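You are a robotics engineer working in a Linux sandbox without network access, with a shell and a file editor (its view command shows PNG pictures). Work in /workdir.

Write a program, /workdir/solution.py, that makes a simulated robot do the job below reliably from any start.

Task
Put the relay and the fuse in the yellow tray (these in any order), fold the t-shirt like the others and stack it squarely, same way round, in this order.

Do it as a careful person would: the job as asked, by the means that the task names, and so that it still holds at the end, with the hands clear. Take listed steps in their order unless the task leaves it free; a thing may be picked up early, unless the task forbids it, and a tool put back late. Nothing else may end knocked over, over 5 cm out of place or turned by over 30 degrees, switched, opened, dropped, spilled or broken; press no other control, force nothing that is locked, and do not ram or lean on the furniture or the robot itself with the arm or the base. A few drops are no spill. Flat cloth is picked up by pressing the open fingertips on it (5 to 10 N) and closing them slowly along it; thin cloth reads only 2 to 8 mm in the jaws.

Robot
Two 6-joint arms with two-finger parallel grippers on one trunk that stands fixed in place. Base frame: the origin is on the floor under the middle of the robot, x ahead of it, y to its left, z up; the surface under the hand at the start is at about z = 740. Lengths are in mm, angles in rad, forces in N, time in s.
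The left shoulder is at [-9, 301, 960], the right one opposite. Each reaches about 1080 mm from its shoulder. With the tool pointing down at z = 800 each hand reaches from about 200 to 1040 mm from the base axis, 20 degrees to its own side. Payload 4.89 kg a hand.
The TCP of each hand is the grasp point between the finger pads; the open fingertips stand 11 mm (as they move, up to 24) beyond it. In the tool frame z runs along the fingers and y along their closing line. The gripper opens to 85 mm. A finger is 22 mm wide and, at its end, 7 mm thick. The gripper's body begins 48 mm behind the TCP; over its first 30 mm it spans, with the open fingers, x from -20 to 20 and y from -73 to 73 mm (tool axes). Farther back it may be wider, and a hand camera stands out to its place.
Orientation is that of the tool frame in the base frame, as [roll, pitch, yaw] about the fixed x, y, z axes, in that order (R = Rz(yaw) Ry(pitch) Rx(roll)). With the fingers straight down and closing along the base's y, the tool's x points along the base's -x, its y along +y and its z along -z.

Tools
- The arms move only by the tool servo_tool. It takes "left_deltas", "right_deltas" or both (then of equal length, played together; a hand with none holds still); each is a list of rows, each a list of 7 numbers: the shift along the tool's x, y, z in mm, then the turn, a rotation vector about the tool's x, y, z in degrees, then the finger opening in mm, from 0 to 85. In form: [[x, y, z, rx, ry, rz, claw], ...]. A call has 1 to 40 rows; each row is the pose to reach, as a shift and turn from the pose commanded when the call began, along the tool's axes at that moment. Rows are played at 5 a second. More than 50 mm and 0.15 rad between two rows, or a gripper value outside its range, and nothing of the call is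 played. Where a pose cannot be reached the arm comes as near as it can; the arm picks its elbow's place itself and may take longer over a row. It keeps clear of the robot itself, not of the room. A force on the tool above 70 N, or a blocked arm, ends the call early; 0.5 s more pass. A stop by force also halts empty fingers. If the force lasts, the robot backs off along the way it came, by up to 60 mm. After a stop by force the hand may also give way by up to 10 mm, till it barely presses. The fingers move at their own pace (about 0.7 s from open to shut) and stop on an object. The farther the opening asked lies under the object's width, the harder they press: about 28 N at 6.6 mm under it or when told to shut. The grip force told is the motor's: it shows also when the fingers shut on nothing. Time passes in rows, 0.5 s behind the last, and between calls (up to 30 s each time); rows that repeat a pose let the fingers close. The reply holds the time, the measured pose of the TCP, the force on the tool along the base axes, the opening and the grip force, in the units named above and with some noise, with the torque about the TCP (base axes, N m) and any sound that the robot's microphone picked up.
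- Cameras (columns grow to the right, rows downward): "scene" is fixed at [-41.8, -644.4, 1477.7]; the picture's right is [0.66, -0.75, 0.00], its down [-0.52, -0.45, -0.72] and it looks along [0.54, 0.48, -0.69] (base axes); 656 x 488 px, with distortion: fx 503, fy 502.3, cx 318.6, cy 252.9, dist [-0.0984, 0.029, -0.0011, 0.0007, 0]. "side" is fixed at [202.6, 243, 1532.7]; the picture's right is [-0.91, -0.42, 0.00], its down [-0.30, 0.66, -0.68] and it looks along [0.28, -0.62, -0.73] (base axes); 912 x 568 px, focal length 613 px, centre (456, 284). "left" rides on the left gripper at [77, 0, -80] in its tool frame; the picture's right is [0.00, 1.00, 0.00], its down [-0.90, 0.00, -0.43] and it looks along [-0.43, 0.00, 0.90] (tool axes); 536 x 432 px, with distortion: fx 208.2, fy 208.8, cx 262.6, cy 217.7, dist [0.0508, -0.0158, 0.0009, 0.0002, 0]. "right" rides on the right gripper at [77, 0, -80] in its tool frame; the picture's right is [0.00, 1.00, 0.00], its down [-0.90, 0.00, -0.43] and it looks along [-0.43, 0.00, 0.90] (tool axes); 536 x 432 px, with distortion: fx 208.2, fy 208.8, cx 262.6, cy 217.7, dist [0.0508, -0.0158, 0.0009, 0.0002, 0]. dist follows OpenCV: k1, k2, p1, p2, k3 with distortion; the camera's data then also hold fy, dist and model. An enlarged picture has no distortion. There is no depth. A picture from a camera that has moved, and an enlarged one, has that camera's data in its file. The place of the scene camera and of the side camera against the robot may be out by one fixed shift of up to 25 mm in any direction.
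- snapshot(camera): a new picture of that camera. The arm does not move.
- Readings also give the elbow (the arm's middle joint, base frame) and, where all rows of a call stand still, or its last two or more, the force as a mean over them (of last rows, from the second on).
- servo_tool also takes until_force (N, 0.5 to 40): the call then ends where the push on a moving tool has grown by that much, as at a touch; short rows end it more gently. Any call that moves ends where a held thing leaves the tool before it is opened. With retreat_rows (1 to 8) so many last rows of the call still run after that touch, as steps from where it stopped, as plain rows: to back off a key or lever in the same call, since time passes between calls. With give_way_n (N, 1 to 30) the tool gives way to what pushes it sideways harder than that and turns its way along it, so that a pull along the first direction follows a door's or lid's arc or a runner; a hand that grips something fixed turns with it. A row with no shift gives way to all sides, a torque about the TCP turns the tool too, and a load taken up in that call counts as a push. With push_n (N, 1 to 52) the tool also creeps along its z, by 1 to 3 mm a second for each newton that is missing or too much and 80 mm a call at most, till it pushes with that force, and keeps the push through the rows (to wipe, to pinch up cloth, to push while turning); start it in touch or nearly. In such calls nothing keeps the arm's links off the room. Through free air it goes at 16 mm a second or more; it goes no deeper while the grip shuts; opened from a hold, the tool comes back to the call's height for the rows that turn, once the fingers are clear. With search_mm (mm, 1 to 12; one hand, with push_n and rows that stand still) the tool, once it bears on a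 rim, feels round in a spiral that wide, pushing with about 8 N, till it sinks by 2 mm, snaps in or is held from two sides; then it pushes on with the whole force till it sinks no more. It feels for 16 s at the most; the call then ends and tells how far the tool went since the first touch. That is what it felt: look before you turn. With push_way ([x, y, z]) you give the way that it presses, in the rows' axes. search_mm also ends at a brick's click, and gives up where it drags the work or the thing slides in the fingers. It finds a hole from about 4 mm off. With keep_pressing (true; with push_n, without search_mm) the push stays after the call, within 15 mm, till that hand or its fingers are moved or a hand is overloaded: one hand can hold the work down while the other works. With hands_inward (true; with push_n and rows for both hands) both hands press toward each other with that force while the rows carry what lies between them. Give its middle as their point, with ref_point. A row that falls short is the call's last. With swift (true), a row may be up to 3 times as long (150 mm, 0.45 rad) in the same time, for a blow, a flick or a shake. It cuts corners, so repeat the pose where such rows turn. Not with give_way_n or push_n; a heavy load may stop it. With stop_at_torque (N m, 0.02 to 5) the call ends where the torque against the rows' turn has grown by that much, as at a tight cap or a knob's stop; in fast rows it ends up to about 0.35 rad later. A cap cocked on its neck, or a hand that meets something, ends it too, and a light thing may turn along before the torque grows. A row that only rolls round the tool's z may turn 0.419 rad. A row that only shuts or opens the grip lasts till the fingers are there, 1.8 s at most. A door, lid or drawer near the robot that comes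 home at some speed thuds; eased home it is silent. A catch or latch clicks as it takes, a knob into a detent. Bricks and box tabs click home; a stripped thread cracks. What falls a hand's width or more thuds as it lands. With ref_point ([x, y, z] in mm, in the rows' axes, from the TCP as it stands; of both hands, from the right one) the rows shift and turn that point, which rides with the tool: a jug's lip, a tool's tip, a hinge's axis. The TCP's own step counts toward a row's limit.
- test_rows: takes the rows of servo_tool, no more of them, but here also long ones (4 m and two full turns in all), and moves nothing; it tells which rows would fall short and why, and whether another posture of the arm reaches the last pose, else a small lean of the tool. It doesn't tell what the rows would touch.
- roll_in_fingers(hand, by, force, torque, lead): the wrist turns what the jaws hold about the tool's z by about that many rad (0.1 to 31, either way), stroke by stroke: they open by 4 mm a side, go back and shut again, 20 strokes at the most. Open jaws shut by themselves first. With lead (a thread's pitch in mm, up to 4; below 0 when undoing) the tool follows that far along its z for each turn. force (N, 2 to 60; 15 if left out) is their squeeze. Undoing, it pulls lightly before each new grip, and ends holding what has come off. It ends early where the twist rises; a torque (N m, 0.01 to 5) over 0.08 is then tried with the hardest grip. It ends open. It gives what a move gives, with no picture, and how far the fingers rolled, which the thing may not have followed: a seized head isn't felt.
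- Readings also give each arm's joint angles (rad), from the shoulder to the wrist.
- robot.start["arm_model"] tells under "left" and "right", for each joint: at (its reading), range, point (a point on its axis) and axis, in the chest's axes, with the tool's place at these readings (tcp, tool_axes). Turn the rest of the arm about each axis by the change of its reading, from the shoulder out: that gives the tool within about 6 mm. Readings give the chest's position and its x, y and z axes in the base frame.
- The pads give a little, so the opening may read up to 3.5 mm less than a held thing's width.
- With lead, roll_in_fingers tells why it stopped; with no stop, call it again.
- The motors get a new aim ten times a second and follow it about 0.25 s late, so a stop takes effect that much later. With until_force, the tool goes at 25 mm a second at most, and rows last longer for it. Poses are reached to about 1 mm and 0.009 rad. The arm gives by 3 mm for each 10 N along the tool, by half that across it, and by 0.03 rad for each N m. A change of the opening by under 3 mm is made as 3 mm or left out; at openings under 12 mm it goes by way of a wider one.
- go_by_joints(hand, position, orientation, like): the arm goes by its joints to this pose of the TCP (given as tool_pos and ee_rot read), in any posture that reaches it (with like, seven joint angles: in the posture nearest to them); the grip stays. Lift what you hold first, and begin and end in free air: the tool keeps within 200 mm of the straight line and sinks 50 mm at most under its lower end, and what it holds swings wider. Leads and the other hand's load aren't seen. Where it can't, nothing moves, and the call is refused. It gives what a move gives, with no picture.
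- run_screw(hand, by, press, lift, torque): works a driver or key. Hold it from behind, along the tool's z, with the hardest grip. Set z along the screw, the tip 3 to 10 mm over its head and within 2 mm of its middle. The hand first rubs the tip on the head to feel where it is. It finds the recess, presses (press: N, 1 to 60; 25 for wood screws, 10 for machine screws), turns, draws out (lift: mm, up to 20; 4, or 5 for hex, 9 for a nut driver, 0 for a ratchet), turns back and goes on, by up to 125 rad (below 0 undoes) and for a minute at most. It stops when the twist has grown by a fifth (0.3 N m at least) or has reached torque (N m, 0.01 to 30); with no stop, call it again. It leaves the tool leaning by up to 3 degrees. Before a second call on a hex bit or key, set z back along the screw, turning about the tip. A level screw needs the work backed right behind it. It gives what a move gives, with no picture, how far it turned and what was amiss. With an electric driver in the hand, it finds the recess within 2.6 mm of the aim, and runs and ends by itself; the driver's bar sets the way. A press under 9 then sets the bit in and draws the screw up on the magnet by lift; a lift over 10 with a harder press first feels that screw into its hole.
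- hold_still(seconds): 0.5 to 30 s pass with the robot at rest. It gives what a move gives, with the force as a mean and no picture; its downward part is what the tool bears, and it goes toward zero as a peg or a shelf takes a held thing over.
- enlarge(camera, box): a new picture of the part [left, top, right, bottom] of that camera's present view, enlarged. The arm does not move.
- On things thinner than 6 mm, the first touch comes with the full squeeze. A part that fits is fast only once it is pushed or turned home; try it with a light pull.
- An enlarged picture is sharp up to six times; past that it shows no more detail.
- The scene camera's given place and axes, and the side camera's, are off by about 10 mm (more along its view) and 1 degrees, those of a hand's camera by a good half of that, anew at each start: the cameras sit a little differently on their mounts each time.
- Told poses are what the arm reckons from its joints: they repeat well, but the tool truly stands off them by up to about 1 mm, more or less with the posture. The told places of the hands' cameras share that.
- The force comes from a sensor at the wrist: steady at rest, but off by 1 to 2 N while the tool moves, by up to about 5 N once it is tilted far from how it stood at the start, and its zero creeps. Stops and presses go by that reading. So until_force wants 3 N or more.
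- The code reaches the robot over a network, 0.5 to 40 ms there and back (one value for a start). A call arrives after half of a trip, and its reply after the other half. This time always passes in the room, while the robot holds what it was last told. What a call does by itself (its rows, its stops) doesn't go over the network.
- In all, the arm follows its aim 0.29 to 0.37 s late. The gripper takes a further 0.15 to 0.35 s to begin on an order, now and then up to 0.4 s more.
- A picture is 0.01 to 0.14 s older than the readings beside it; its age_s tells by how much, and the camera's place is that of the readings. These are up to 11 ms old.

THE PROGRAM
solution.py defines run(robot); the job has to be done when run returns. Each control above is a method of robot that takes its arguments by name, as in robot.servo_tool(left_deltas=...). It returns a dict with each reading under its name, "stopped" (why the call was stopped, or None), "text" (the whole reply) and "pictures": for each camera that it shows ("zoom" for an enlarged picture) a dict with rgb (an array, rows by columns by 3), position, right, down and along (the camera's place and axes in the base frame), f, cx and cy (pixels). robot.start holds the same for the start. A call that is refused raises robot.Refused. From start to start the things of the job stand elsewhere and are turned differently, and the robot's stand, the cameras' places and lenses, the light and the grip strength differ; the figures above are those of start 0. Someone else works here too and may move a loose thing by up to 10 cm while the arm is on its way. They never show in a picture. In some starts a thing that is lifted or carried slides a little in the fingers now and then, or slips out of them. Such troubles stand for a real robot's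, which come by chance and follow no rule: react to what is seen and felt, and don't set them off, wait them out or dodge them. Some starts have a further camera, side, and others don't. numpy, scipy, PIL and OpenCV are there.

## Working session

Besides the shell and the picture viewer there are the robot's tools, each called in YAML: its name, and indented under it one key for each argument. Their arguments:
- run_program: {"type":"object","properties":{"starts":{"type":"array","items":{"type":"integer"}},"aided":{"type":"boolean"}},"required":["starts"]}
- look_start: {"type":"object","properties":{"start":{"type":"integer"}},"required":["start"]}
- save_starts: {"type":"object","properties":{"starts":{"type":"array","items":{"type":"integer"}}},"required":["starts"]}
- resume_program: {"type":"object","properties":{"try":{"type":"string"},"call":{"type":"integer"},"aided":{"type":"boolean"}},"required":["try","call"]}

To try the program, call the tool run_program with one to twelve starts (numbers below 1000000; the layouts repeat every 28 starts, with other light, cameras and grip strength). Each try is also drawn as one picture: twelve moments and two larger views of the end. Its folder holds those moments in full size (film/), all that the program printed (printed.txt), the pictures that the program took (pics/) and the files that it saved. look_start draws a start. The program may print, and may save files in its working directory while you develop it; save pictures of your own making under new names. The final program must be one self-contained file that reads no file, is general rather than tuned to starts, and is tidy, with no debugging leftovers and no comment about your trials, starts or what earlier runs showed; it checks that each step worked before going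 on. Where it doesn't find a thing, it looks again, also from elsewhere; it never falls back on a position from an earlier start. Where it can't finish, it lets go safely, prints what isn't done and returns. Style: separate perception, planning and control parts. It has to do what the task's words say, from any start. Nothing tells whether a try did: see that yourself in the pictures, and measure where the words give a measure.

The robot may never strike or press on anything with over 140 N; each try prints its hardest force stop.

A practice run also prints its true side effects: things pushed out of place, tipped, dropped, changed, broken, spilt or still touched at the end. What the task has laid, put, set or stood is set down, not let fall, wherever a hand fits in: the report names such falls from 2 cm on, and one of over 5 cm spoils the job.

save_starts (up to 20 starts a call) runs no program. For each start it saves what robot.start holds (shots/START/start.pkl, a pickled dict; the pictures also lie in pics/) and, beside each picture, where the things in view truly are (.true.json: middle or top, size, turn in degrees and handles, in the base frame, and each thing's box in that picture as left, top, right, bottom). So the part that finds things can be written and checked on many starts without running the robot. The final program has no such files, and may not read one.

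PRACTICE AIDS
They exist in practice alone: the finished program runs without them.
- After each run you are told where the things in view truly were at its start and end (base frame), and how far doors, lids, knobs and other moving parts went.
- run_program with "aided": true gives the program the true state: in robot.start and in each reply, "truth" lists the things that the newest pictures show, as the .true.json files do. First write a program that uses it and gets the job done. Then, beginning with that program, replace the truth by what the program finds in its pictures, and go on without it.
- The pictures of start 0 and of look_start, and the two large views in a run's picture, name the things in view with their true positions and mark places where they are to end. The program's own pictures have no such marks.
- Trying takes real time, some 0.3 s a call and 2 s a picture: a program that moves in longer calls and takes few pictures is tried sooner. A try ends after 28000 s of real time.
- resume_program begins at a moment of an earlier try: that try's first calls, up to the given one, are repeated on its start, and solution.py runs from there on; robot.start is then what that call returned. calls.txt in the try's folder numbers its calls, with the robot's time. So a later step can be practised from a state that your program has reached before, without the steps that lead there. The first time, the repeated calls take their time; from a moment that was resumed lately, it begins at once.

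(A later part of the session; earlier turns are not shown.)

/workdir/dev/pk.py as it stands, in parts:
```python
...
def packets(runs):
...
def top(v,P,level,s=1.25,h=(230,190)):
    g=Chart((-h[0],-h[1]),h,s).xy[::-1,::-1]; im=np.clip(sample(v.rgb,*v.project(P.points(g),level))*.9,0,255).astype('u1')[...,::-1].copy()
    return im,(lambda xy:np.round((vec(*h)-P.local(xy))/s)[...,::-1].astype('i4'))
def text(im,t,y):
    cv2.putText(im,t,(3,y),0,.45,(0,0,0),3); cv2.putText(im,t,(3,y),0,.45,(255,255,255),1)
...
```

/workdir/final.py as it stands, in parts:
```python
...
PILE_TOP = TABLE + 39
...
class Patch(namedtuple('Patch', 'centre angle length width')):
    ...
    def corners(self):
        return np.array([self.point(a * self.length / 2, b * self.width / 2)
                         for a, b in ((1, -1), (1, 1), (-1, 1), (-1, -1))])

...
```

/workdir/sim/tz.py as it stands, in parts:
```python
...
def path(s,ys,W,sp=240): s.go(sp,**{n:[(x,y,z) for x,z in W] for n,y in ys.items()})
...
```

```bash
cd /workdir; cat src/g_shirt.py; cat src/h_run.py
```

```text
class Handling:
    """The moves that cloth takes: pinching, hanging, laying, carrying and letting go."""

    def __init__(self, bench):
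        self.bench, self.hands, self.arms = bench, bench.hands, bench.arms

    @property
    def lane(self):
        return Lane(self.arms, self.bench.near - 15, self.hands.wall, self.bench.tray, self.bench.pile, self.bench.floor)

    def holds(self, hand):
        return self.hands.pose[hand][GAP] < 5 and self.hands.gap(hand) > 1.0

    def to(self, hand, xy, z, yaw=None, lean=(0.0, 0.0)):
        """A hand's pose at another place, turned no more than its wrist needs."""
        now, heading = self.hands.pose[hand], self.arms[hand].heading(vec(*xy))
        return pose(xy, z, np.clip(now[YAW] if yaw is None else yaw, heading - 135, heading + 135), now[GAP], lean)

    def press(self, spots, thickness):
        """Sets open fingertips on cloth of about that thickness, with 7 to 10 N."""
        hands, rise, force = self.hands, max(0.0, thickness - 4), min(9.5, 4.6 + 0.6 * thickness)
        self.bench.travel({h: [shifted(p, rise + 105), shifted(p, rise + 32)] for h, p in spots.items()}, 880)
        zero = {h: hands.force(h)[2] for h in spots}
        hands.run({h: [shifted(p, rise + dz) for dz in (15, 3, 0)] for h, p in spots.items()})
        for _ in range(8):
            load = {h: hands.force(h)[2] - zero[h] for h in spots}
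            steps = {h: -5.0 if f < 1.5 else 0.3 * (f - force - 1) for h, f in load.items()
                     if f > force + 7 or (f < force - 2.8 and hands.pose[h][2] > spots[h][2] - 3.5)}
            if not steps:
                return
            hands.run({h: [shifted(hands.pose[h], max(dz, spots[h][2] - 4 - hands.pose[h][2]))] for h, dz in steps.items()})

    def shut(self, towards, slowly=False):
        """Closes fingers along the cloth; the finger on the given side of each hand stays where it is."""
        rows = {}
        for hand, toward in towards.items():
            p = self.hands.pose[hand]
            axis = way(p[YAW] + 90)
            drift = axis * np.sign(axis @ toward + 1e-6) * p[GAP] / 2 * (not slowly)
            rows[hand] = [shifted(p, fingertip(p[GAP] * (1 - k)) - fingertip(p[GAP]), p[GAP] * (1 - k), p[:2] + k * drift)
                          for k in np.linspace(0, 1, 5 if slowly else 7)[1:]]
            rows[hand] += [shifted(rows[hand][-1], 0.2 * k) for k in (1, 2, 3)]
        self.hands.run(rows)

    def pinch(self, spots, towards, thickness=4.0):
        """Pinches cloth up from the table; a hand that comes up empty tries once more, farther in."""
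        if any(p is None for p in spots.values()):
            raise Trouble('the cloth is out of reach')
        self.press(spots, thickness)
        self.shut(towards)
        empty = [h for h in spots if not self.holds(h)]
        if empty:
            self.hands.move({h: [shifted(self.hands.pose[h], 35), shifted(spots[h], 40)] for h in empty}, speed=200)
            self.press({h: shifted(spots[h], xy=spots[h][:2] + 10 * unit(towards[h])) for h in empty}, thickness)
            self.shut({h: towards[h] for h in empty}, slowly=True)
        if not all(self.holds(h) for h in spots):
            raise Trouble('the fingers caught no cloth')

    def undo_pinch(self, hand, spot):
        """Opens the fingers along the cloth as they were shut, so that it lies flat again, and lifts them."""
        now = self.hands.pose[hand]
        opened = shifted(spot, now[2] - spot[2] + fingertip(spot[GAP]) - fingertip(0) + 1.5)
        self.hands.run({hand: list(np.linspace(now, opened, 6)[1:]) + [shifted(opened, dz) for dz in (0.3, 0.6, 12, 30)]})

    def pinch_pair(self, held, inward, thickness=4.0):
        """Pinches two spots at once; the cloth between them and inward of them stays as it lies. Returns the hands' poses."""
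        if held is None:
            raise Trouble('the cloth is out of reach')
        self.pinch(held, {h: 0.6 * unit(held[OTHER[h]][:2] - p[:2]) + inward for h, p in held.items()}, thickness)
        return {h: self.hands.pose[h].copy() for h in held}

    def tauten(self, goals):
        """Draws the hands apart toward goals till the cloth between them is taut."""
        hands = self.hands
        count = 2 + int(max(norm((goals[h] - hands.pose[h])[:6] * (1, 1, 1, 2, 2, 2)) for h in HANDS) / 4.5)
        hands.play({h: np.linspace(hands.pose[h], goals[h], count)[1:] for h in HANDS}, until_force=4)

    def lay(self, held, plan, speed, slack=0.0):
        """Takes the line between the hands up a planned course, draws out so much slack, lays it down and lets go."""
        hands, (start, length) = self.hands, bar_of(held)
        up, down = plan(start, length)
        legs = carried(self.arms, held, up + down, hands.wall)
        if hands.room(legs) < -12:
            raise Trouble('the arms have no room to lay the shirt down')
        hands.move({h: w[:len(up)] for h, w in legs.items()}, speed=420)

        def widened(by, bias):
            course = [bar._replace(middle=bar.middle + bias * by * way(bar.angle)) for bar in up + down]
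            return {h: w[len(up) - 1:] for h, w in carried(self.arms, held, course, hands.wall, by).items()}

        bias = next((b for b in (0.0, -0.5, 0.5) if slack and hands.room(widened(slack, b)) > -5), None)
        if bias is None:
            hands.wait(0.5)
            legs = {h: w[len(up) - 1:] for h, w in legs.items()}
        else:
            self.tauten({h: w[0] for h, w in widened(slack, bias).items()})
            legs = widened(bar_of({h: hands.pose[h] for h in held})[1] - length, bias)
        note('hung2 %s %.0f %.0f' % (bias, length, bar_of({h: hands.pose[h] for h in held})[1]), 'scene', 'side')
        if not all(self.holds(h) for h in HANDS):
            raise Trouble('the shirt slipped from the fingers')
        try:
            hands.move({h: w[1:] for h, w in legs.items()}, speed=speed)
        except Trouble:
            if max(norm(hands.pose[h][:3] - w[-1][:3]) for h, w in legs.items()) > 45:
                raise
        note('laid', 'scene')
        self.let_go(28)

    def let_go(self, gap):
        """Opens the fingers and draws them back as far as the arms can."""
        rows = {}
        for hand, p in self.hands.pose.items():
            back = -tip_offset(p[LEAN])[:2] / TIP
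            away = [shifted(p, dz, gap, p[:2] + back * min(dz, 45)) for dz in (15, 45, 85)]
            rows[hand] = np.vstack([shifted(p, 0.2 * k, gap) for k in (1, 2, 3)] + [self.arms[hand].leaned(np.array(away))])
        self.hands.play(rows)

    def lay_end(self, hand, low):
        """Hangs the shirt from a hand and draws its lowest end out on the mat, toward the other hand."""
        other, (tip, end) = OTHER[hand], self.lane.trail(hand)
        now, course = self.hands.pose, unit(end - tip)
        watch = camera_pose(self.arms[other], vec(max(420, tip[0] - 50), tip[1] - SIDE[hand] * 350), 1230, 75.0 * SIDE[hand], 20)
        out = now[hand][:2] - self.arms[hand].base[:2]
        first = self.to(hand, now[hand][:2] + unit(out) * max(0, 440 - norm(out)), max(1000, now[hand][2]))
        legs = {hand: [first, self.to(hand, tip, HANG)],
                other: [shifted(now[other], max(0, 950 - now[other][2]), 85), watch]}
        together = self.hands.room(legs) > 10
        self.hands.move(*[legs] if together else [{other: legs[other]}, {hand: legs[hand]}], speed=600)
        note('hung', 'side')
        self.hands.move(({hand: [self.to(hand, tip + 40 * course, low + 290), self.to(hand, end, low, lean=-25 * course)]}, 350))
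        return course

    def take_end(self, hand, course):
        """Pinches the end that trails on the mat from the other hand. Returns about how much cloth is between the hands."""
        hands, holder = self.hands, OTHER[hand]
        for _ in range(4):
            if not self.holds(holder):
                raise Trouble('the shirt slipped from the fingers')
            plumb, grasp = hands.pose[holder][:2], None
            with suppress(Trouble):
                sheet = Sheet([hands.look(hand)], self.bench.mat, self.bench.pile)
                out = sheet.points - plumb
                spot, inward = sheet.tip(np.where(out @ course < 0, norm(out, axis=1), 0))
                note('end', 'scene', sheet=sheet, marks=[spot])
                grasp = self.lane.pinch(hand, spot, angle_of(inward) + 90, 50)
            if grasp is not None and norm(spot - plumb) > 170 and hands.room({hand: [shifted(grasp, 100), grasp]}) > -5:
                self.pinch({hand: grasp}, {hand: inward})
                return norm(spot - plumb) + hands.pose[holder][2] - grasp[2]
            hands.move({holder: [shifted(hands.pose[holder], -65, xy=plumb + 60 * course)]}, speed=250)
        raise Trouble('no end of the shirt lies free')

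    def hand_over(self, giver, length):
        """One hand lifts its end of so much cloth while the other lowers its own and lets go."""
        now = self.hands.pose
        middle, rise = (now['left'][:2] + now['right'][:2]) / 2, np.sqrt(np.clip(length - 50, 305, 470) ** 2 - 300 ** 2)
        with suppress(Trouble):
            self.hands.move({h: [self.to(h, middle + (0, SIDE[h] * 150), 870 + rise * (h != giver))] for h in HANDS}, speed=450)
        self.hands.run({giver: [shifted(now[giver], 2.5 * k, 85) for k in range(1, 5)]})

    def drape(self, ys, start, end, length, speed=380.0):
        """Lays what hangs from both hands down toward the robot and lets go; what is too long goes into a pleat."""
        course, slack = [(start - 18, length - 12)], length - (start - end)
        if slack > 50:
            course += [(end + 45, slack + 45), (end + 45 + slack / 2, slack / 2 + 50), (end + 30, 48)]
        else:
            course += [((start + end) / 2, 0.5 * length + 12), (end + 55, 60)]
        self.hands.move({h: [self.to(h, (x, y), TABLE + 24 + z) for x, z in course[:-1]]
                         + [self.to(h, (x, y), self.lane.floor(vec(end, y)) + 24 + z) for x, z in (course[-1], (end, 11))]
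                         for h, y in ys.items()}, speed=speed)
        note('draped', 'scene')
        self.let_go(40)

    def spread(self, length):
        """Stretches so much cloth between the hands and lays the shirt down."""
        hands, lane = self.hands, self.lane
        y = lane.middle(385, 360)
        ends = {h: y + SIDE[h] * 325 for h in HANDS}
        start = min(lane.near + 600, lane.depth(y - 300, y + 330), lane.reach({h: y + SIDE[h] * 270 for h in HANDS}, 1255, 75)[1])
        shoulders = lane.reach({h: y + SIDE[h] * 150 for h in HANDS}, 765, 26)[1]
        end = max(lane.reach(ends, 780, 28)[0], min(lane.near + 70, start - 490, shoulders - 420))
        yaws = {h: np.clip(hands.pose[h][YAW], *sorted((-95 * SIDE[h], 10 * SIDE[h]))) for h in HANDS}
        half = np.clip(length / 2 - 75, 160, 280)
        hands.move({h: [self.to(h, (start, y + SIDE[h] * half), 1255, yaws[h])] for h in HANDS}, speed=500)
        self.tauten({h: shifted(hands.pose[h], xy=(start, ends[h])) for h in HANDS})
        if not all(self.holds(h) for h in HANDS):
            raise Trouble('the shirt slipped from the fingers')
        note('stretched', 'side')
        self.drape({h: hands.pose[h][1] for h in HANDS}, start, end, 440)

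    def set_down(self):
        """Lays whatever the hands hold on the mat and opens them."""
        hands, lane = self.hands, self.lane
        holders = sorted((h for h in HANDS if self.holds(h)), key=lambda h: -hands.pose[h][2])
        keeper = holders[0] if holders and hands.pose[holders[0]][2] > TABLE + 110 else None
        free = [h for h in HANDS if h != keeper and hands.pose[h][GAP] < 30]
        if free:
            with suppress(Trouble):
                hands.grip(free, 50)
        if keeper:
            start, end = (vec(lane.near + 230, lane.middle(330, 300) + SIDE[keeper] * y) for y in (-190, 190))
            with suppress(Trouble):
                self.bench.travel({keeper: [self.to(keeper, start, max(1250, hands.pose[keeper][2]))]})
            for xy in (end, hands.pose[keeper][:2]):
                with suppress(Trouble):
                    hands.move({keeper: [self.to(keeper, xy, lane.floor(xy) + 70)]}, speed=350)
                    break
            with suppress(Trouble):
                hands.grip([keeper], 50)


class Shirt(Handling):
    """Unfolds the shirt, folds it like those on the pile and stacks it."""
    HEAP, OPEN, FOLD, TIME = 95000.0, 185000.0, 358.0, 560.0

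    def __init__(self, bench, pile):
        super().__init__(bench)
        self.pile, self.views, self.on_pile, self.stackings = pile, [], False, 0

    def time_left(self):
        return self.TIME - self.hands.reading['clock']

    def look(self):
        lane = self.lane
        y = (lane.left + lane.right) / 2
        apart = 170 + 0.5 * max(0, abs(y) - 250)
        self.bench.travel({h: [lookout(self.arms[h], vec(lane.near + 360, y + SIDE[h] * apart), 620)] for h in HANDS}, 880)
        self.views = [self.hands.look(h) for h in HANDS]
        return Sheet(self.views, self.bench.mat, self.bench.pile)

    def room_beside(self, sheet):
        """How much room each spot of the table has to the things on it, the shirt among them."""
        bench, cloth = self.bench, ndimage.distance_transform_edt(~sheet.mask).astype('f4') * sheet.step
        return lambda xy: np.minimum(bench.room(xy), np.where(bench.mat.outside(xy) < 20, sheet.read(cloth, xy), 99))

    def take_heap(self, sheet):
        """Takes a heap by its top, or by a tip if it is low. Returns the hand that holds it."""
        hands = self.hands
        top = Sheet(self.views, self.bench.mat, self.bench.pile, TABLE + 70).points.mean(0)
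        hand = 'left' if norm(top - self.arms['left'].base[:2]) < 1035 and top[1] > -0.9 * top[0] else 'right'
        for z in (TABLE + 100, TABLE + 62):
            p = pose(top, z, self.arms[hand].heading(top), 60)
            self.bench.travel({hand: [shifted(p, 110)]}, 880, [({hand: [p]}, 200)])
            hands.grip([hand], 0)
            if self.holds(hand):
                return hand
        return self.take_tip(sheet, norm(sheet.points - sheet.points.mean(0), axis=1))

    def within_grasp(self, hand, points):
        bench = self.bench
        return (bench.pile.outside(points) > 70) & (bench.room(points) > 28) \
            & (points[..., 0] > bench.near + 5) & (abs(norm(points - self.arms[hand].base[:2], axis=-1) - 675) < 365)

    def take_tip(self, sheet, measure, prefer='right'):
        """Pinches the tip at which a measure is greatest, with the preferred hand if it can. Returns the hand."""
        scores = {h: np.where(self.within_grasp(h, sheet.points), measure + 70 * (h == prefer), -np.inf) for h in HANDS}
        for hand in sorted(HANDS, key=lambda h: -scores[h].max()):
            spot, inward = sheet.tip(scores[hand])
            grasp = self.lane.pinch(hand, spot, angle_of(inward) + 90, 50)
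            if grasp is not None and scores[hand].max() > -np.inf:
                note('tip %s' % hand, sheet=sheet, marks=[spot])
                self.pinch({hand: grasp}, {hand: inward})
                return hand
        raise Trouble('no tip of the shirt is in reach')

    def shake_out(self, holder, passes):
        """Takes the lowest point of the hanging shirt so often, once more if it hangs short, and spreads it between the last two."""
        for left in range(passes - 1, -2, -1):
            length = self.take_end(OTHER[holder], self.lay_end(holder, 1100 if left > 0 else 1180))
            if left < 0 or (left == 0 and length > 660):
                return self.spread(length)
            self.hand_over(holder, length)
            holder = OTHER[holder]

    def shake_anew(self, sheet):
        """Spreads the shirt from a sleeve in the right hand or a hem corner in the left: its collar comes to the right."""
        out = norm(sheet.points - sheet.points.mean(0), axis=1)
        if sheet.area < self.HEAP:
            return self.shake_out(self.take_tip(sheet, out), 1) if out.max() > 200 else self.shake_out(self.take_heap(sheet), 2)
        (fit, frame), (square, corner), points = find_collar(sheet), find_hem_corner(sheet), sheet.points
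        note('anew %.2f %.0f corner %.2f %s' % (fit, frame.angle, square, corner))
        if fit > 0.49:
            hand = self.take_tip(sheet, 0.12 * points[:, 0] - norm(abs(frame.local(points)) - (100, 322), axis=1))
        elif square > 0.66 and self.within_grasp('left', corner):
            hand = self.take_tip(sheet, -norm(points - corner, axis=1), 'left')
        else:
            hand = self.take_tip(sheet, points @ way(48 if square > 0.66 else -22 * np.sign(frame.angle)))
        return self.shake_out(hand, 1)

    def chest_view(self, frame):
        hand = min(HANDS, key=lambda h: norm(self.hands.pose[h][:2] - frame.centre))
        box = Patch(frame.point(175, 0), frame.angle, 430, 330).corners()
        return self.hands.look_closely(hand, self.views[HANDS.index(hand)], box, TABLE + 5)

    def lay_flat(self, sheet, frame, face_up, laid):
        """Hangs the shirt by its far side and lays it on its back. Returns where its collar should be, or None."""
        lane, inward = self.lane, way(frame.angle + 90)
        points = far_side(sheet, frame, laid)
        note('side %s' % (points and round(norm(points[1] - points[0]))), sheet=sheet, marks=points or [], frame=frame)
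        for slope in (68, 50, 0) if points else ():
            plan = partial(lane.side_course, sense=1 if face_up else -1, slope=slope)
            _, room, held = lane.hold(points, frame.angle + 90, 44, TABLE, plan)
            note('slope %s room %.0f' % (slope, room))
            if room > (0 if slope else -12):
                held = self.pinch_pair(held, inward)
                start, length = bar_of(held)
                self.lay(held, plan, 360, 70)
                end = plan(start, length)[1][-1]
                shoulder = end.middle - length / 2 * way(end.angle)
                return Patch(shoulder + ((-170, -90) if face_up else (150, -70)), 90.0, 0, 0)
        return None

    def lies_flat(self, sheet, frame, view, slack):
        """Whether the shirt lies smooth and along the lane, at full length and width; the slack is 0 to 1."""
        try:
            long = lengths(sheet, frame, (150, 0, -120))
            near, far = np.array([widths(sheet, frame, a) for a in (370, 540)]).T
        except Trouble:
            return False
        shown = min(HALF_WIDTH, frame.centre[0] - self.bench.near)
        note('flat? %.1f %s %s %s crease %.3f' % (slack, long, near, far, creased(view, frame, TABLE + 5, 0.035)))
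        return abs(frame.angle - 90) < 20 and abs(long - LENGTH).max() < 35 + 25 * slack \
            and abs(near - shown).max() < 40 + 20 * slack and -275 < far.min() and far.max() < 42 * slack - 190 \
            and creased(view, frame, TABLE + 5, 0.035) < 0.045 + 0.06 * slack

    def unfold(self, sheet):
        """Spreads the shirt on its back, its collar to the right. Returns its picture and its collar's frame."""
        laid, away, expected, drawn_out = 0, 0, None, False
        while self.time_left() > 100:
            if expected and sheet.area > self.OPEN:
                near, far = refit_collar(sheet, expected, 80), refit_collar(sheet, expected, 190)
                fit, frame = far if near[0] < min(0.52, far[0] - 0.03) else near
            else:
                laid, away, (fit, frame) = 0, 0, find_collar(sheet)
            note('collar %.2f %.0f %s' % (fit, sheet.area, frame), sheet=sheet, frame=frame)
            expected = face_up = None
            if fit > (0.44 if laid else 0.49) and frame.angle > 0 and sheet.area > self.HEAP:
                view = self.chest_view(frame)
                shift = find_neckline(view, frame, TABLE + 4)
                face_up = shift is not None
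                frame = frame._replace(centre=frame.point(0, shift[1])) if face_up and laid else frame
                note('face %s 0 %s' % (face_up, shift), face=frame)
                slack = np.clip(0.5 * (laid - 1) + max(0, 450 - self.time_left()) / 200, 0, 1)
                if laid and face_up and drawn_out and fit > 0.49 and self.lies_flat(sheet, frame, view, slack):
                    return sheet, frame
            elif not laid and sheet.area > self.OPEN - 10000:
                fit, frame = find_far_side(sheet)
                note('flank %.2f %.0f' % (fit, frame.angle))
                face_up = True if fit > 0.42 and frame.angle < 82 else None
            if face_up is not None and away < 3 and (face_up or laid - away < 2):
                expected = self.lay_flat(sheet, frame, face_up, laid > 0)
                laid, away, drawn_out = laid + 1, away + face_up, face_up
            if not expected:
                self.shake_anew(sheet)
            sheet = self.look()
        raise Trouble('the shirt does not come open')

    def sight_tucked(self, guess):
        """The tucked shirt from above: its picture, its collar's frame, square to the fold, and its length."""
        level, sides = TABLE + 8, (138, 0, -120)
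        view, hand = self.bench.overlook(Patch(guess.point(180, 20), guess.angle, 460, 600).corners(), level)
        sheet = Sheet([view], self.bench.mat, self.bench.pile, level)
        frame = refit_collar(sheet, guess, 60)[1]
        long = lengths(sheet, frame, sides)
        frame = frame._replace(angle=frame.angle - np.degrees((long[0] - long[2]) / (sides[0] - sides[2])))
        close = self.hands.look_closely(hand, view, Patch(frame.point(110, 0), frame.angle, 300, 340).corners(), level)
        shift = find_neckline(close, frame, level)
        frame = frame if shift is None else frame._replace(centre=frame.point(0, shift[1]))
        note('tucked 0 %s %s crease %.3f was %s neck %s' % (frame, lengths(sheet, frame, sides), creased(view, frame, level, 0.035), long, shift), sheet=sheet, frame=frame)
        long = lengths(sheet, frame, sides)
        if abs(long - self.FOLD - 10).max() > 30:
            raise Trouble('the hem is not tucked under squarely')
        return sheet, frame, np.mean(long)

    def tuck_hem(self, sheet, frame):
        """Folds the lower part of the flat shirt under the upper one. Returns where the collar should then be."""
        lane = self.lane
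        near, far = widths(sheet, frame, self.FOLD) + (-22, 20)
        near = min(near, frame.point(self.FOLD, 0)[0] - self.bench.near - 22)
        options = []
        for inset, short in ((0, 0), (35, 0), (35, 60), (70, 0), (70, 60)):
            points = [frame.point(self.FOLD, near), frame.point(self.FOLD, far + inset)]
            plan = partial(lane.tuck_course, short=short)
            score, room, held = lane.hold(points, frame.angle, 44, TABLE, plan)
            options.append((score - 0.7 * inset - short / 3, room, held, plan))
            if score > 20:
                break
        _, room, held, plan = max(options, key=lambda o: o[0])
        note('tuck %.0f %s %s' % (room, plan.keywords, held), sheet=sheet, frame=frame, marks=[p[:2] for p in (held or {}).values()])
        if room < -12:
            raise Cramped('the arms have no room to tuck the hem under')
        held = self.pinch_pair(held, -way(frame.angle))
        start, length = bar_of(held)
        self.lay(held, plan, 260, 12)
        a, b = frame.local(start.middle)
        return Patch(plan(start, length)[1][-1].middle + (b, -a), 90.0, 0, 0)

    def pinch_hem(self, hand, spot, frame):
        """Pinches anew, a little aside and more widely, till the jaws read as thick as the shoulder and the hem below it."""
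        last = spot
        for step in (6, -6, 0):
            if self.hands.gap(hand) > 4.9:
                return
            self.undo_pinch(hand, last)
            last = shifted(spot, fingertip(56) - fingertip(spot[GAP]), 56, spot[:2] + step * way(frame.angle))
            self.pinch({hand: last}, {hand: -way(frame.angle + 90)}, 8)

    def stack(self, frame, long):
        """Hangs the tucked shirt from its near side fold, hem and all, and lays it on the pile."""
        lane, hem = self.lane, 2 * long - LENGTH

        def plan(start, _):
            return lane.stack_course(start, long / 2 + 14 - frame.local(start.middle)[0])

        for span in (205, 225, 245):
            points = [frame.point(min(max(hem + 44, 104), long - 23 - span), 140), frame.point(long - 23, 140)]
            _, room, spots = lane.hold(points, frame.angle + 90, 44, TABLE, plan)
            note('stack %.0f %s' % (room, spots))
            if room > 0:
                break
        if room < -12:
            raise Cramped('the arms have no room to lay the shirt on the pile')
        self.pinch_pair(spots, -way(frame.angle + 90), 8)
        self.pinch_hem(*next(iter(spots.items())), frame)
        self.on_pile, self.pile.level, self.stackings = True, PILE_TOP + 10, self.stackings + 1
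        self.lay({h: self.hands.pose[h].copy() for h in spots}, plan, 240)

    def inspect(self):
        """Checks that nothing sticks out of the stack, and that the shirt lies smooth with its collar in the middle on top."""
        pile, level = self.bench.pile, PILE_TOP + 14
        view, hand = self.bench.overlook(pile._replace(length=450, width=370).corners(), level, ['right'])
        close = self.hands.look_closely(hand, view, pile._replace(length=470, width=390).corners(), level)
        sheet = Sheet([view], self.bench.mat._replace(length=1100, width=1500), None, level - 4)
        frame = Patch(pile.point(PACKET[0] / 2, 0), pile.angle + 180, 0, 0)
        shift, slack = find_neckline(close, frame, level), min(1, (self.stackings - 1) / 2 + (self.time_left() < 450))
        note('stacked %s bulge %.0f neck %s crease %.3f' % (overhangs(sheet, pile), bulge(sheet, pile), shift, creased(close, frame, level, 0.11)), 'scene', 'side', sheet=sheet, box=pile, level=PILE_TOP + 10, pile=True)
        if overhangs(sheet, pile).max() > 20 + 4 * slack or bulge(sheet, pile) > 14 + slack:
            raise Trouble('cloth sticks out of the stack')
        if shift is None or (abs(shift) > vec(25, 31) + slack * vec(3, 9)).any():
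            raise Trouble('the collar is not in its place on top')
        if creased(close, frame, level, 0.11) > 0.009 + 0.011 * slack:
            raise Trouble('the shirt does not lie smooth')

    def take_back(self):
        """Lifts the shirt off the pile and lays it on the mat."""
        pile = self.bench.pile
        try:
            sheet = self.look()
            hand = self.take_tip(sheet, pile.outside(sheet.points))
        except Trouble:
            hand = 'right'
            self.pinch({hand: self.lane.pinch(hand, pile.point(70, -60), pile.angle + 90, 60, PILE_TOP)}, {hand: way(pile.angle + 90)}, 16)
        self.hands.move({hand: [self.to(hand, self.hands.pose[hand][:2], 1300)]}, speed=350)
        self.on_pile, self.pile.level = False, PILE_TOP
        self.set_down()

    def attempt(self):
        if self.on_pile:
            self.take_back()
        sheet = self.look()
        if self.pile.clear_lane(self.lane.left - 770, self.room_beside(sheet)):
            sheet = self.look()
        sheet, frame = self.sight_tucked(self.tuck_hem(*self.unfold(sheet)))[:2]
        self.pile.slide(self.lane.stack_strain, self.room_beside(sheet))
        self.stack(*self.sight_tucked(frame)[1:])
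        self.inspect()

    def fold_and_stack(self):
        cramped = 0
        while cramped < 3 and self.time_left() > (360 if self.on_pile else 130):
            try:
                return self.attempt()
            except SETBACKS as trouble:
                print('The shirt needs another try: %s.' % trouble)
                note('TROUBLE %s' % trouble, 'scene', trace=True)
                cramped += isinstance(trouble, Cramped)
                self.set_down()
                self.hands.wait(2.0)
        raise Trouble('the arms have no room for it here' if cramped == 3 else 'it does not come to lie neatly')


def stack_shirt(bench):
    pile = Pile(bench)
    tried('folding and stacking the shirt', Shirt(bench, pile).fold_and_stack)
    tried('putting the pile back', pile.put_back)


def tried(what, step):
    """Takes a step. Tells whether it worked, and prints what is not done if it did not."""
    try:
        step()
    except SETBACKS as trouble:
        print('Not done: %s, as %s.' % (what, trouble))
        note('NOT DONE %s: %s' % (what, trouble), trace=True)
        return False
    note('DONE ' + what)
    return True


def run(robot):
    bench = Bench(Hands(robot))
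    parts, tray = Parts(bench), Tray(bench)
    if tried('the whole job', bench.explore):
        tried('putting the relay and the fuse in the tray', parts.stow_all)
        tried('setting the tray aside', tray.set_aside)
        tried('folding and stacking the shirt', partial(stack_shirt, bench))
        tried('putting the tray back', tray.put_back)
        tried('keeping the relay and the fuse in the tray', parts.confirm)
    tried('drawing the hands back', bench.withdraw)
```

```bash
cd /workdir; cat > dev/pk4.py <<'E'
import sys; sys.path.insert(0,'/workdir/dev')
from pk import *
D=list(packets(sorted(glob.glob('/workdir/runs/%s_*'%sys.argv[1]))))
ims=[]
for d in D:
    P=d['pile']
    im,px=top(d['close'],P,PILE_TOP+14,s=1.0,h=(225,185))
    box=P._replace(length=345,width=272).corners()
    cv2.polylines(im,[px(box)],True,(0,255,0),1)
    if d['truth'] is not None:
        for p in d['truth']: cv2.circle(im,tuple(int(x) for x in px(p[:2])),3,(0,0,255),-1)
    text(im,d['name'],14); ims.append(im)
for k in range(0,len(ims),6):
    s=ims[k:k+6]
    while len(s)<6: s.append(ims[0]*0)
    cv2.imwrite('/workdir/view/p%d.jpg'%(k//6),np.vstack([np.hstack(s[:3]),np.hstack(s[3:])]))
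E
python3 dev/pk4.py 022; grep -h -A2 'stacked' runs/022_*/log.txt | cut -c1-220
```

```text
[#213 t=337.5 real=4411] stacked [ -1.7  -7.2 -10.7  21.2] bulge 2 neck [-3. 15.] crease 0.000 |
[#213 t=337.5 real=4411] DONE folding and stacking the shirt |
[#215 t=338.7 real=4415] push [18  8] -> Patch(centre=([ 659.7, -671.9]), angle=(-65.12774708097879), length=372.0, width=286.0) |
--
[#198 t=317.9 real=3890] stacked [  3.3   0.1 -13.1  10.8] bulge 7 neck [-15.  36.] crease 0.041 |
[#199 t=317.9 real=3891] TROUBLE the shirt does not lie smooth |
Traceback (most recent call last):
--
[#159 t=242.9 real=2869] stacked [ -1.4  16.5 -12.3  -2. ] bulge 13 neck [-3.  3.] crease 0.013 |
[#159 t=242.9 real=2869] DONE folding and stacking the shirt |
[#161 t=244.0 real=2873] push [26  6] -> Patch(centre=([ 754.8, -446.9]), angle=(-50.549312850212765), length=372.0, width=286.0) |
--
[#200 t=316.8 real=3884] stacked [  0.7  12.2 -10.2  -5.7] bulge 10 neck [ -3. -12.] crease 0.013 |
[#200 t=316.8 real=3884] DONE folding and stacking the shirt |
[#202 t=317.9 real=3888] push [26 13] -> Patch(centre=([ 842.6, -497.7]), angle=(-23.402844522120347), length=372.0, width=286.0) |
--
[#315 t=505.9 real=6237] stacked [-5.  -6.7 -7.6  6.8] bulge 5 neck [ 0. 15.] crease 0.000 |
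[#315 t=505.9 real=6237] DONE folding and stacking the shirt |
[#317 t=507.2 real=6241] push [26  9] -> Patch(centre=([ 624.4, -488.4]), angle=(-51.497362361625136), length=372.0, width=286.0) |
--
[#220 t=349.8 real=4190] stacked [-8.2 -3.6 -5.7  1. ] bulge 3 neck [6. 6.] crease 0.001 |
[#220 t=349.8 real=4190] DONE folding and stacking the shirt |
[#222 t=350.9 real=4194] push [25 11] -> Patch(centre=([ 484.9, -412.8]), angle=(-9.95921596749713), length=372.0, width=286.0) |
--
[#191 t=306.0 real=3525] stacked [ 4.1 -1.9 -6.6  6.1] bulge 4 neck [6. 0.] crease 0.000 |
[#191 t=306.0 real=3525] DONE folding and stacking the shirt |
[#193 t=308.0 real=3530] push [25 10] -> Patch(centre=([ 597.2, -464.7]), angle=(-15.329716754759964), length=372.0, width=286.0) |
--
[#237 t=387.4 real=4822] stacked [-0.9 -4.2  2.8  4.7] bulge 6 neck [-9.  0.] crease 0.006 |
[#237 t=387.4 real=4822] DONE folding and stacking the shirt |
[#239 t=388.5 real=4826] push [27  7] -> Patch(centre=([ 766.3, -294.1]), angle=(-31.805008482285956), length=372.0, width=286.0) |
--
[#283 t=456.3 real=5324] stacked [ -3.7  -1.4 -10.   12.9] bulge 5 neck [0. 9.] crease 0.000 |
[#283 t=456.3 real=5324] DONE folding and stacking the shirt |
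[#285 t=457.4 real=5328] push [26 13] -> Patch(centre=([ 756.2, -465.1]), angle=(-35.87737926254444), length=372.0, width=286.0) |
--
[#248 t=397.7 real=4601] stacked [ -5.3  -2.1 -12.1  -1.4] bulge 3 neck [ 3. -6.] crease 0.003 |
[#248 t=397.7 real=4601] DONE folding and stacking the shirt |
[#250 t=398.9 real=4605] push [26  9] -> Patch(centre=([ 797.5, -364.3]), angle=(-37.986945365735835), length=372.0, width=286.0) |
--
[#197 t=304.1 real=4049] stacked [-2.3 -2.6 -7.1  7.9] bulge 4 neck [-6. -3.] crease 0.000 |
[#197 t=304.1 real=4049] DONE folding and stacking the shirt |
[#199 t=306.1 real=4054] push [22  5] -> Patch(centre=([ 695.6, -430.6]), angle=(-55.12226928258342), length=372.0, width=286.0) |
--
[#185 t=291.8 real=3330] stacked [ -4.   -3.4 -12.3   4.8] bulge 4 neck [-3. 12.] crease 0.003 |
[#185 t=291.8 real=3330] DONE folding and stacking the shirt |
[#187 t=293.0 real=3334] push [25 11] -> Patch(centre=([ 481.4, -510.5]), angle=(-20.3178970446896), length=372.0, width=286.0) |
```

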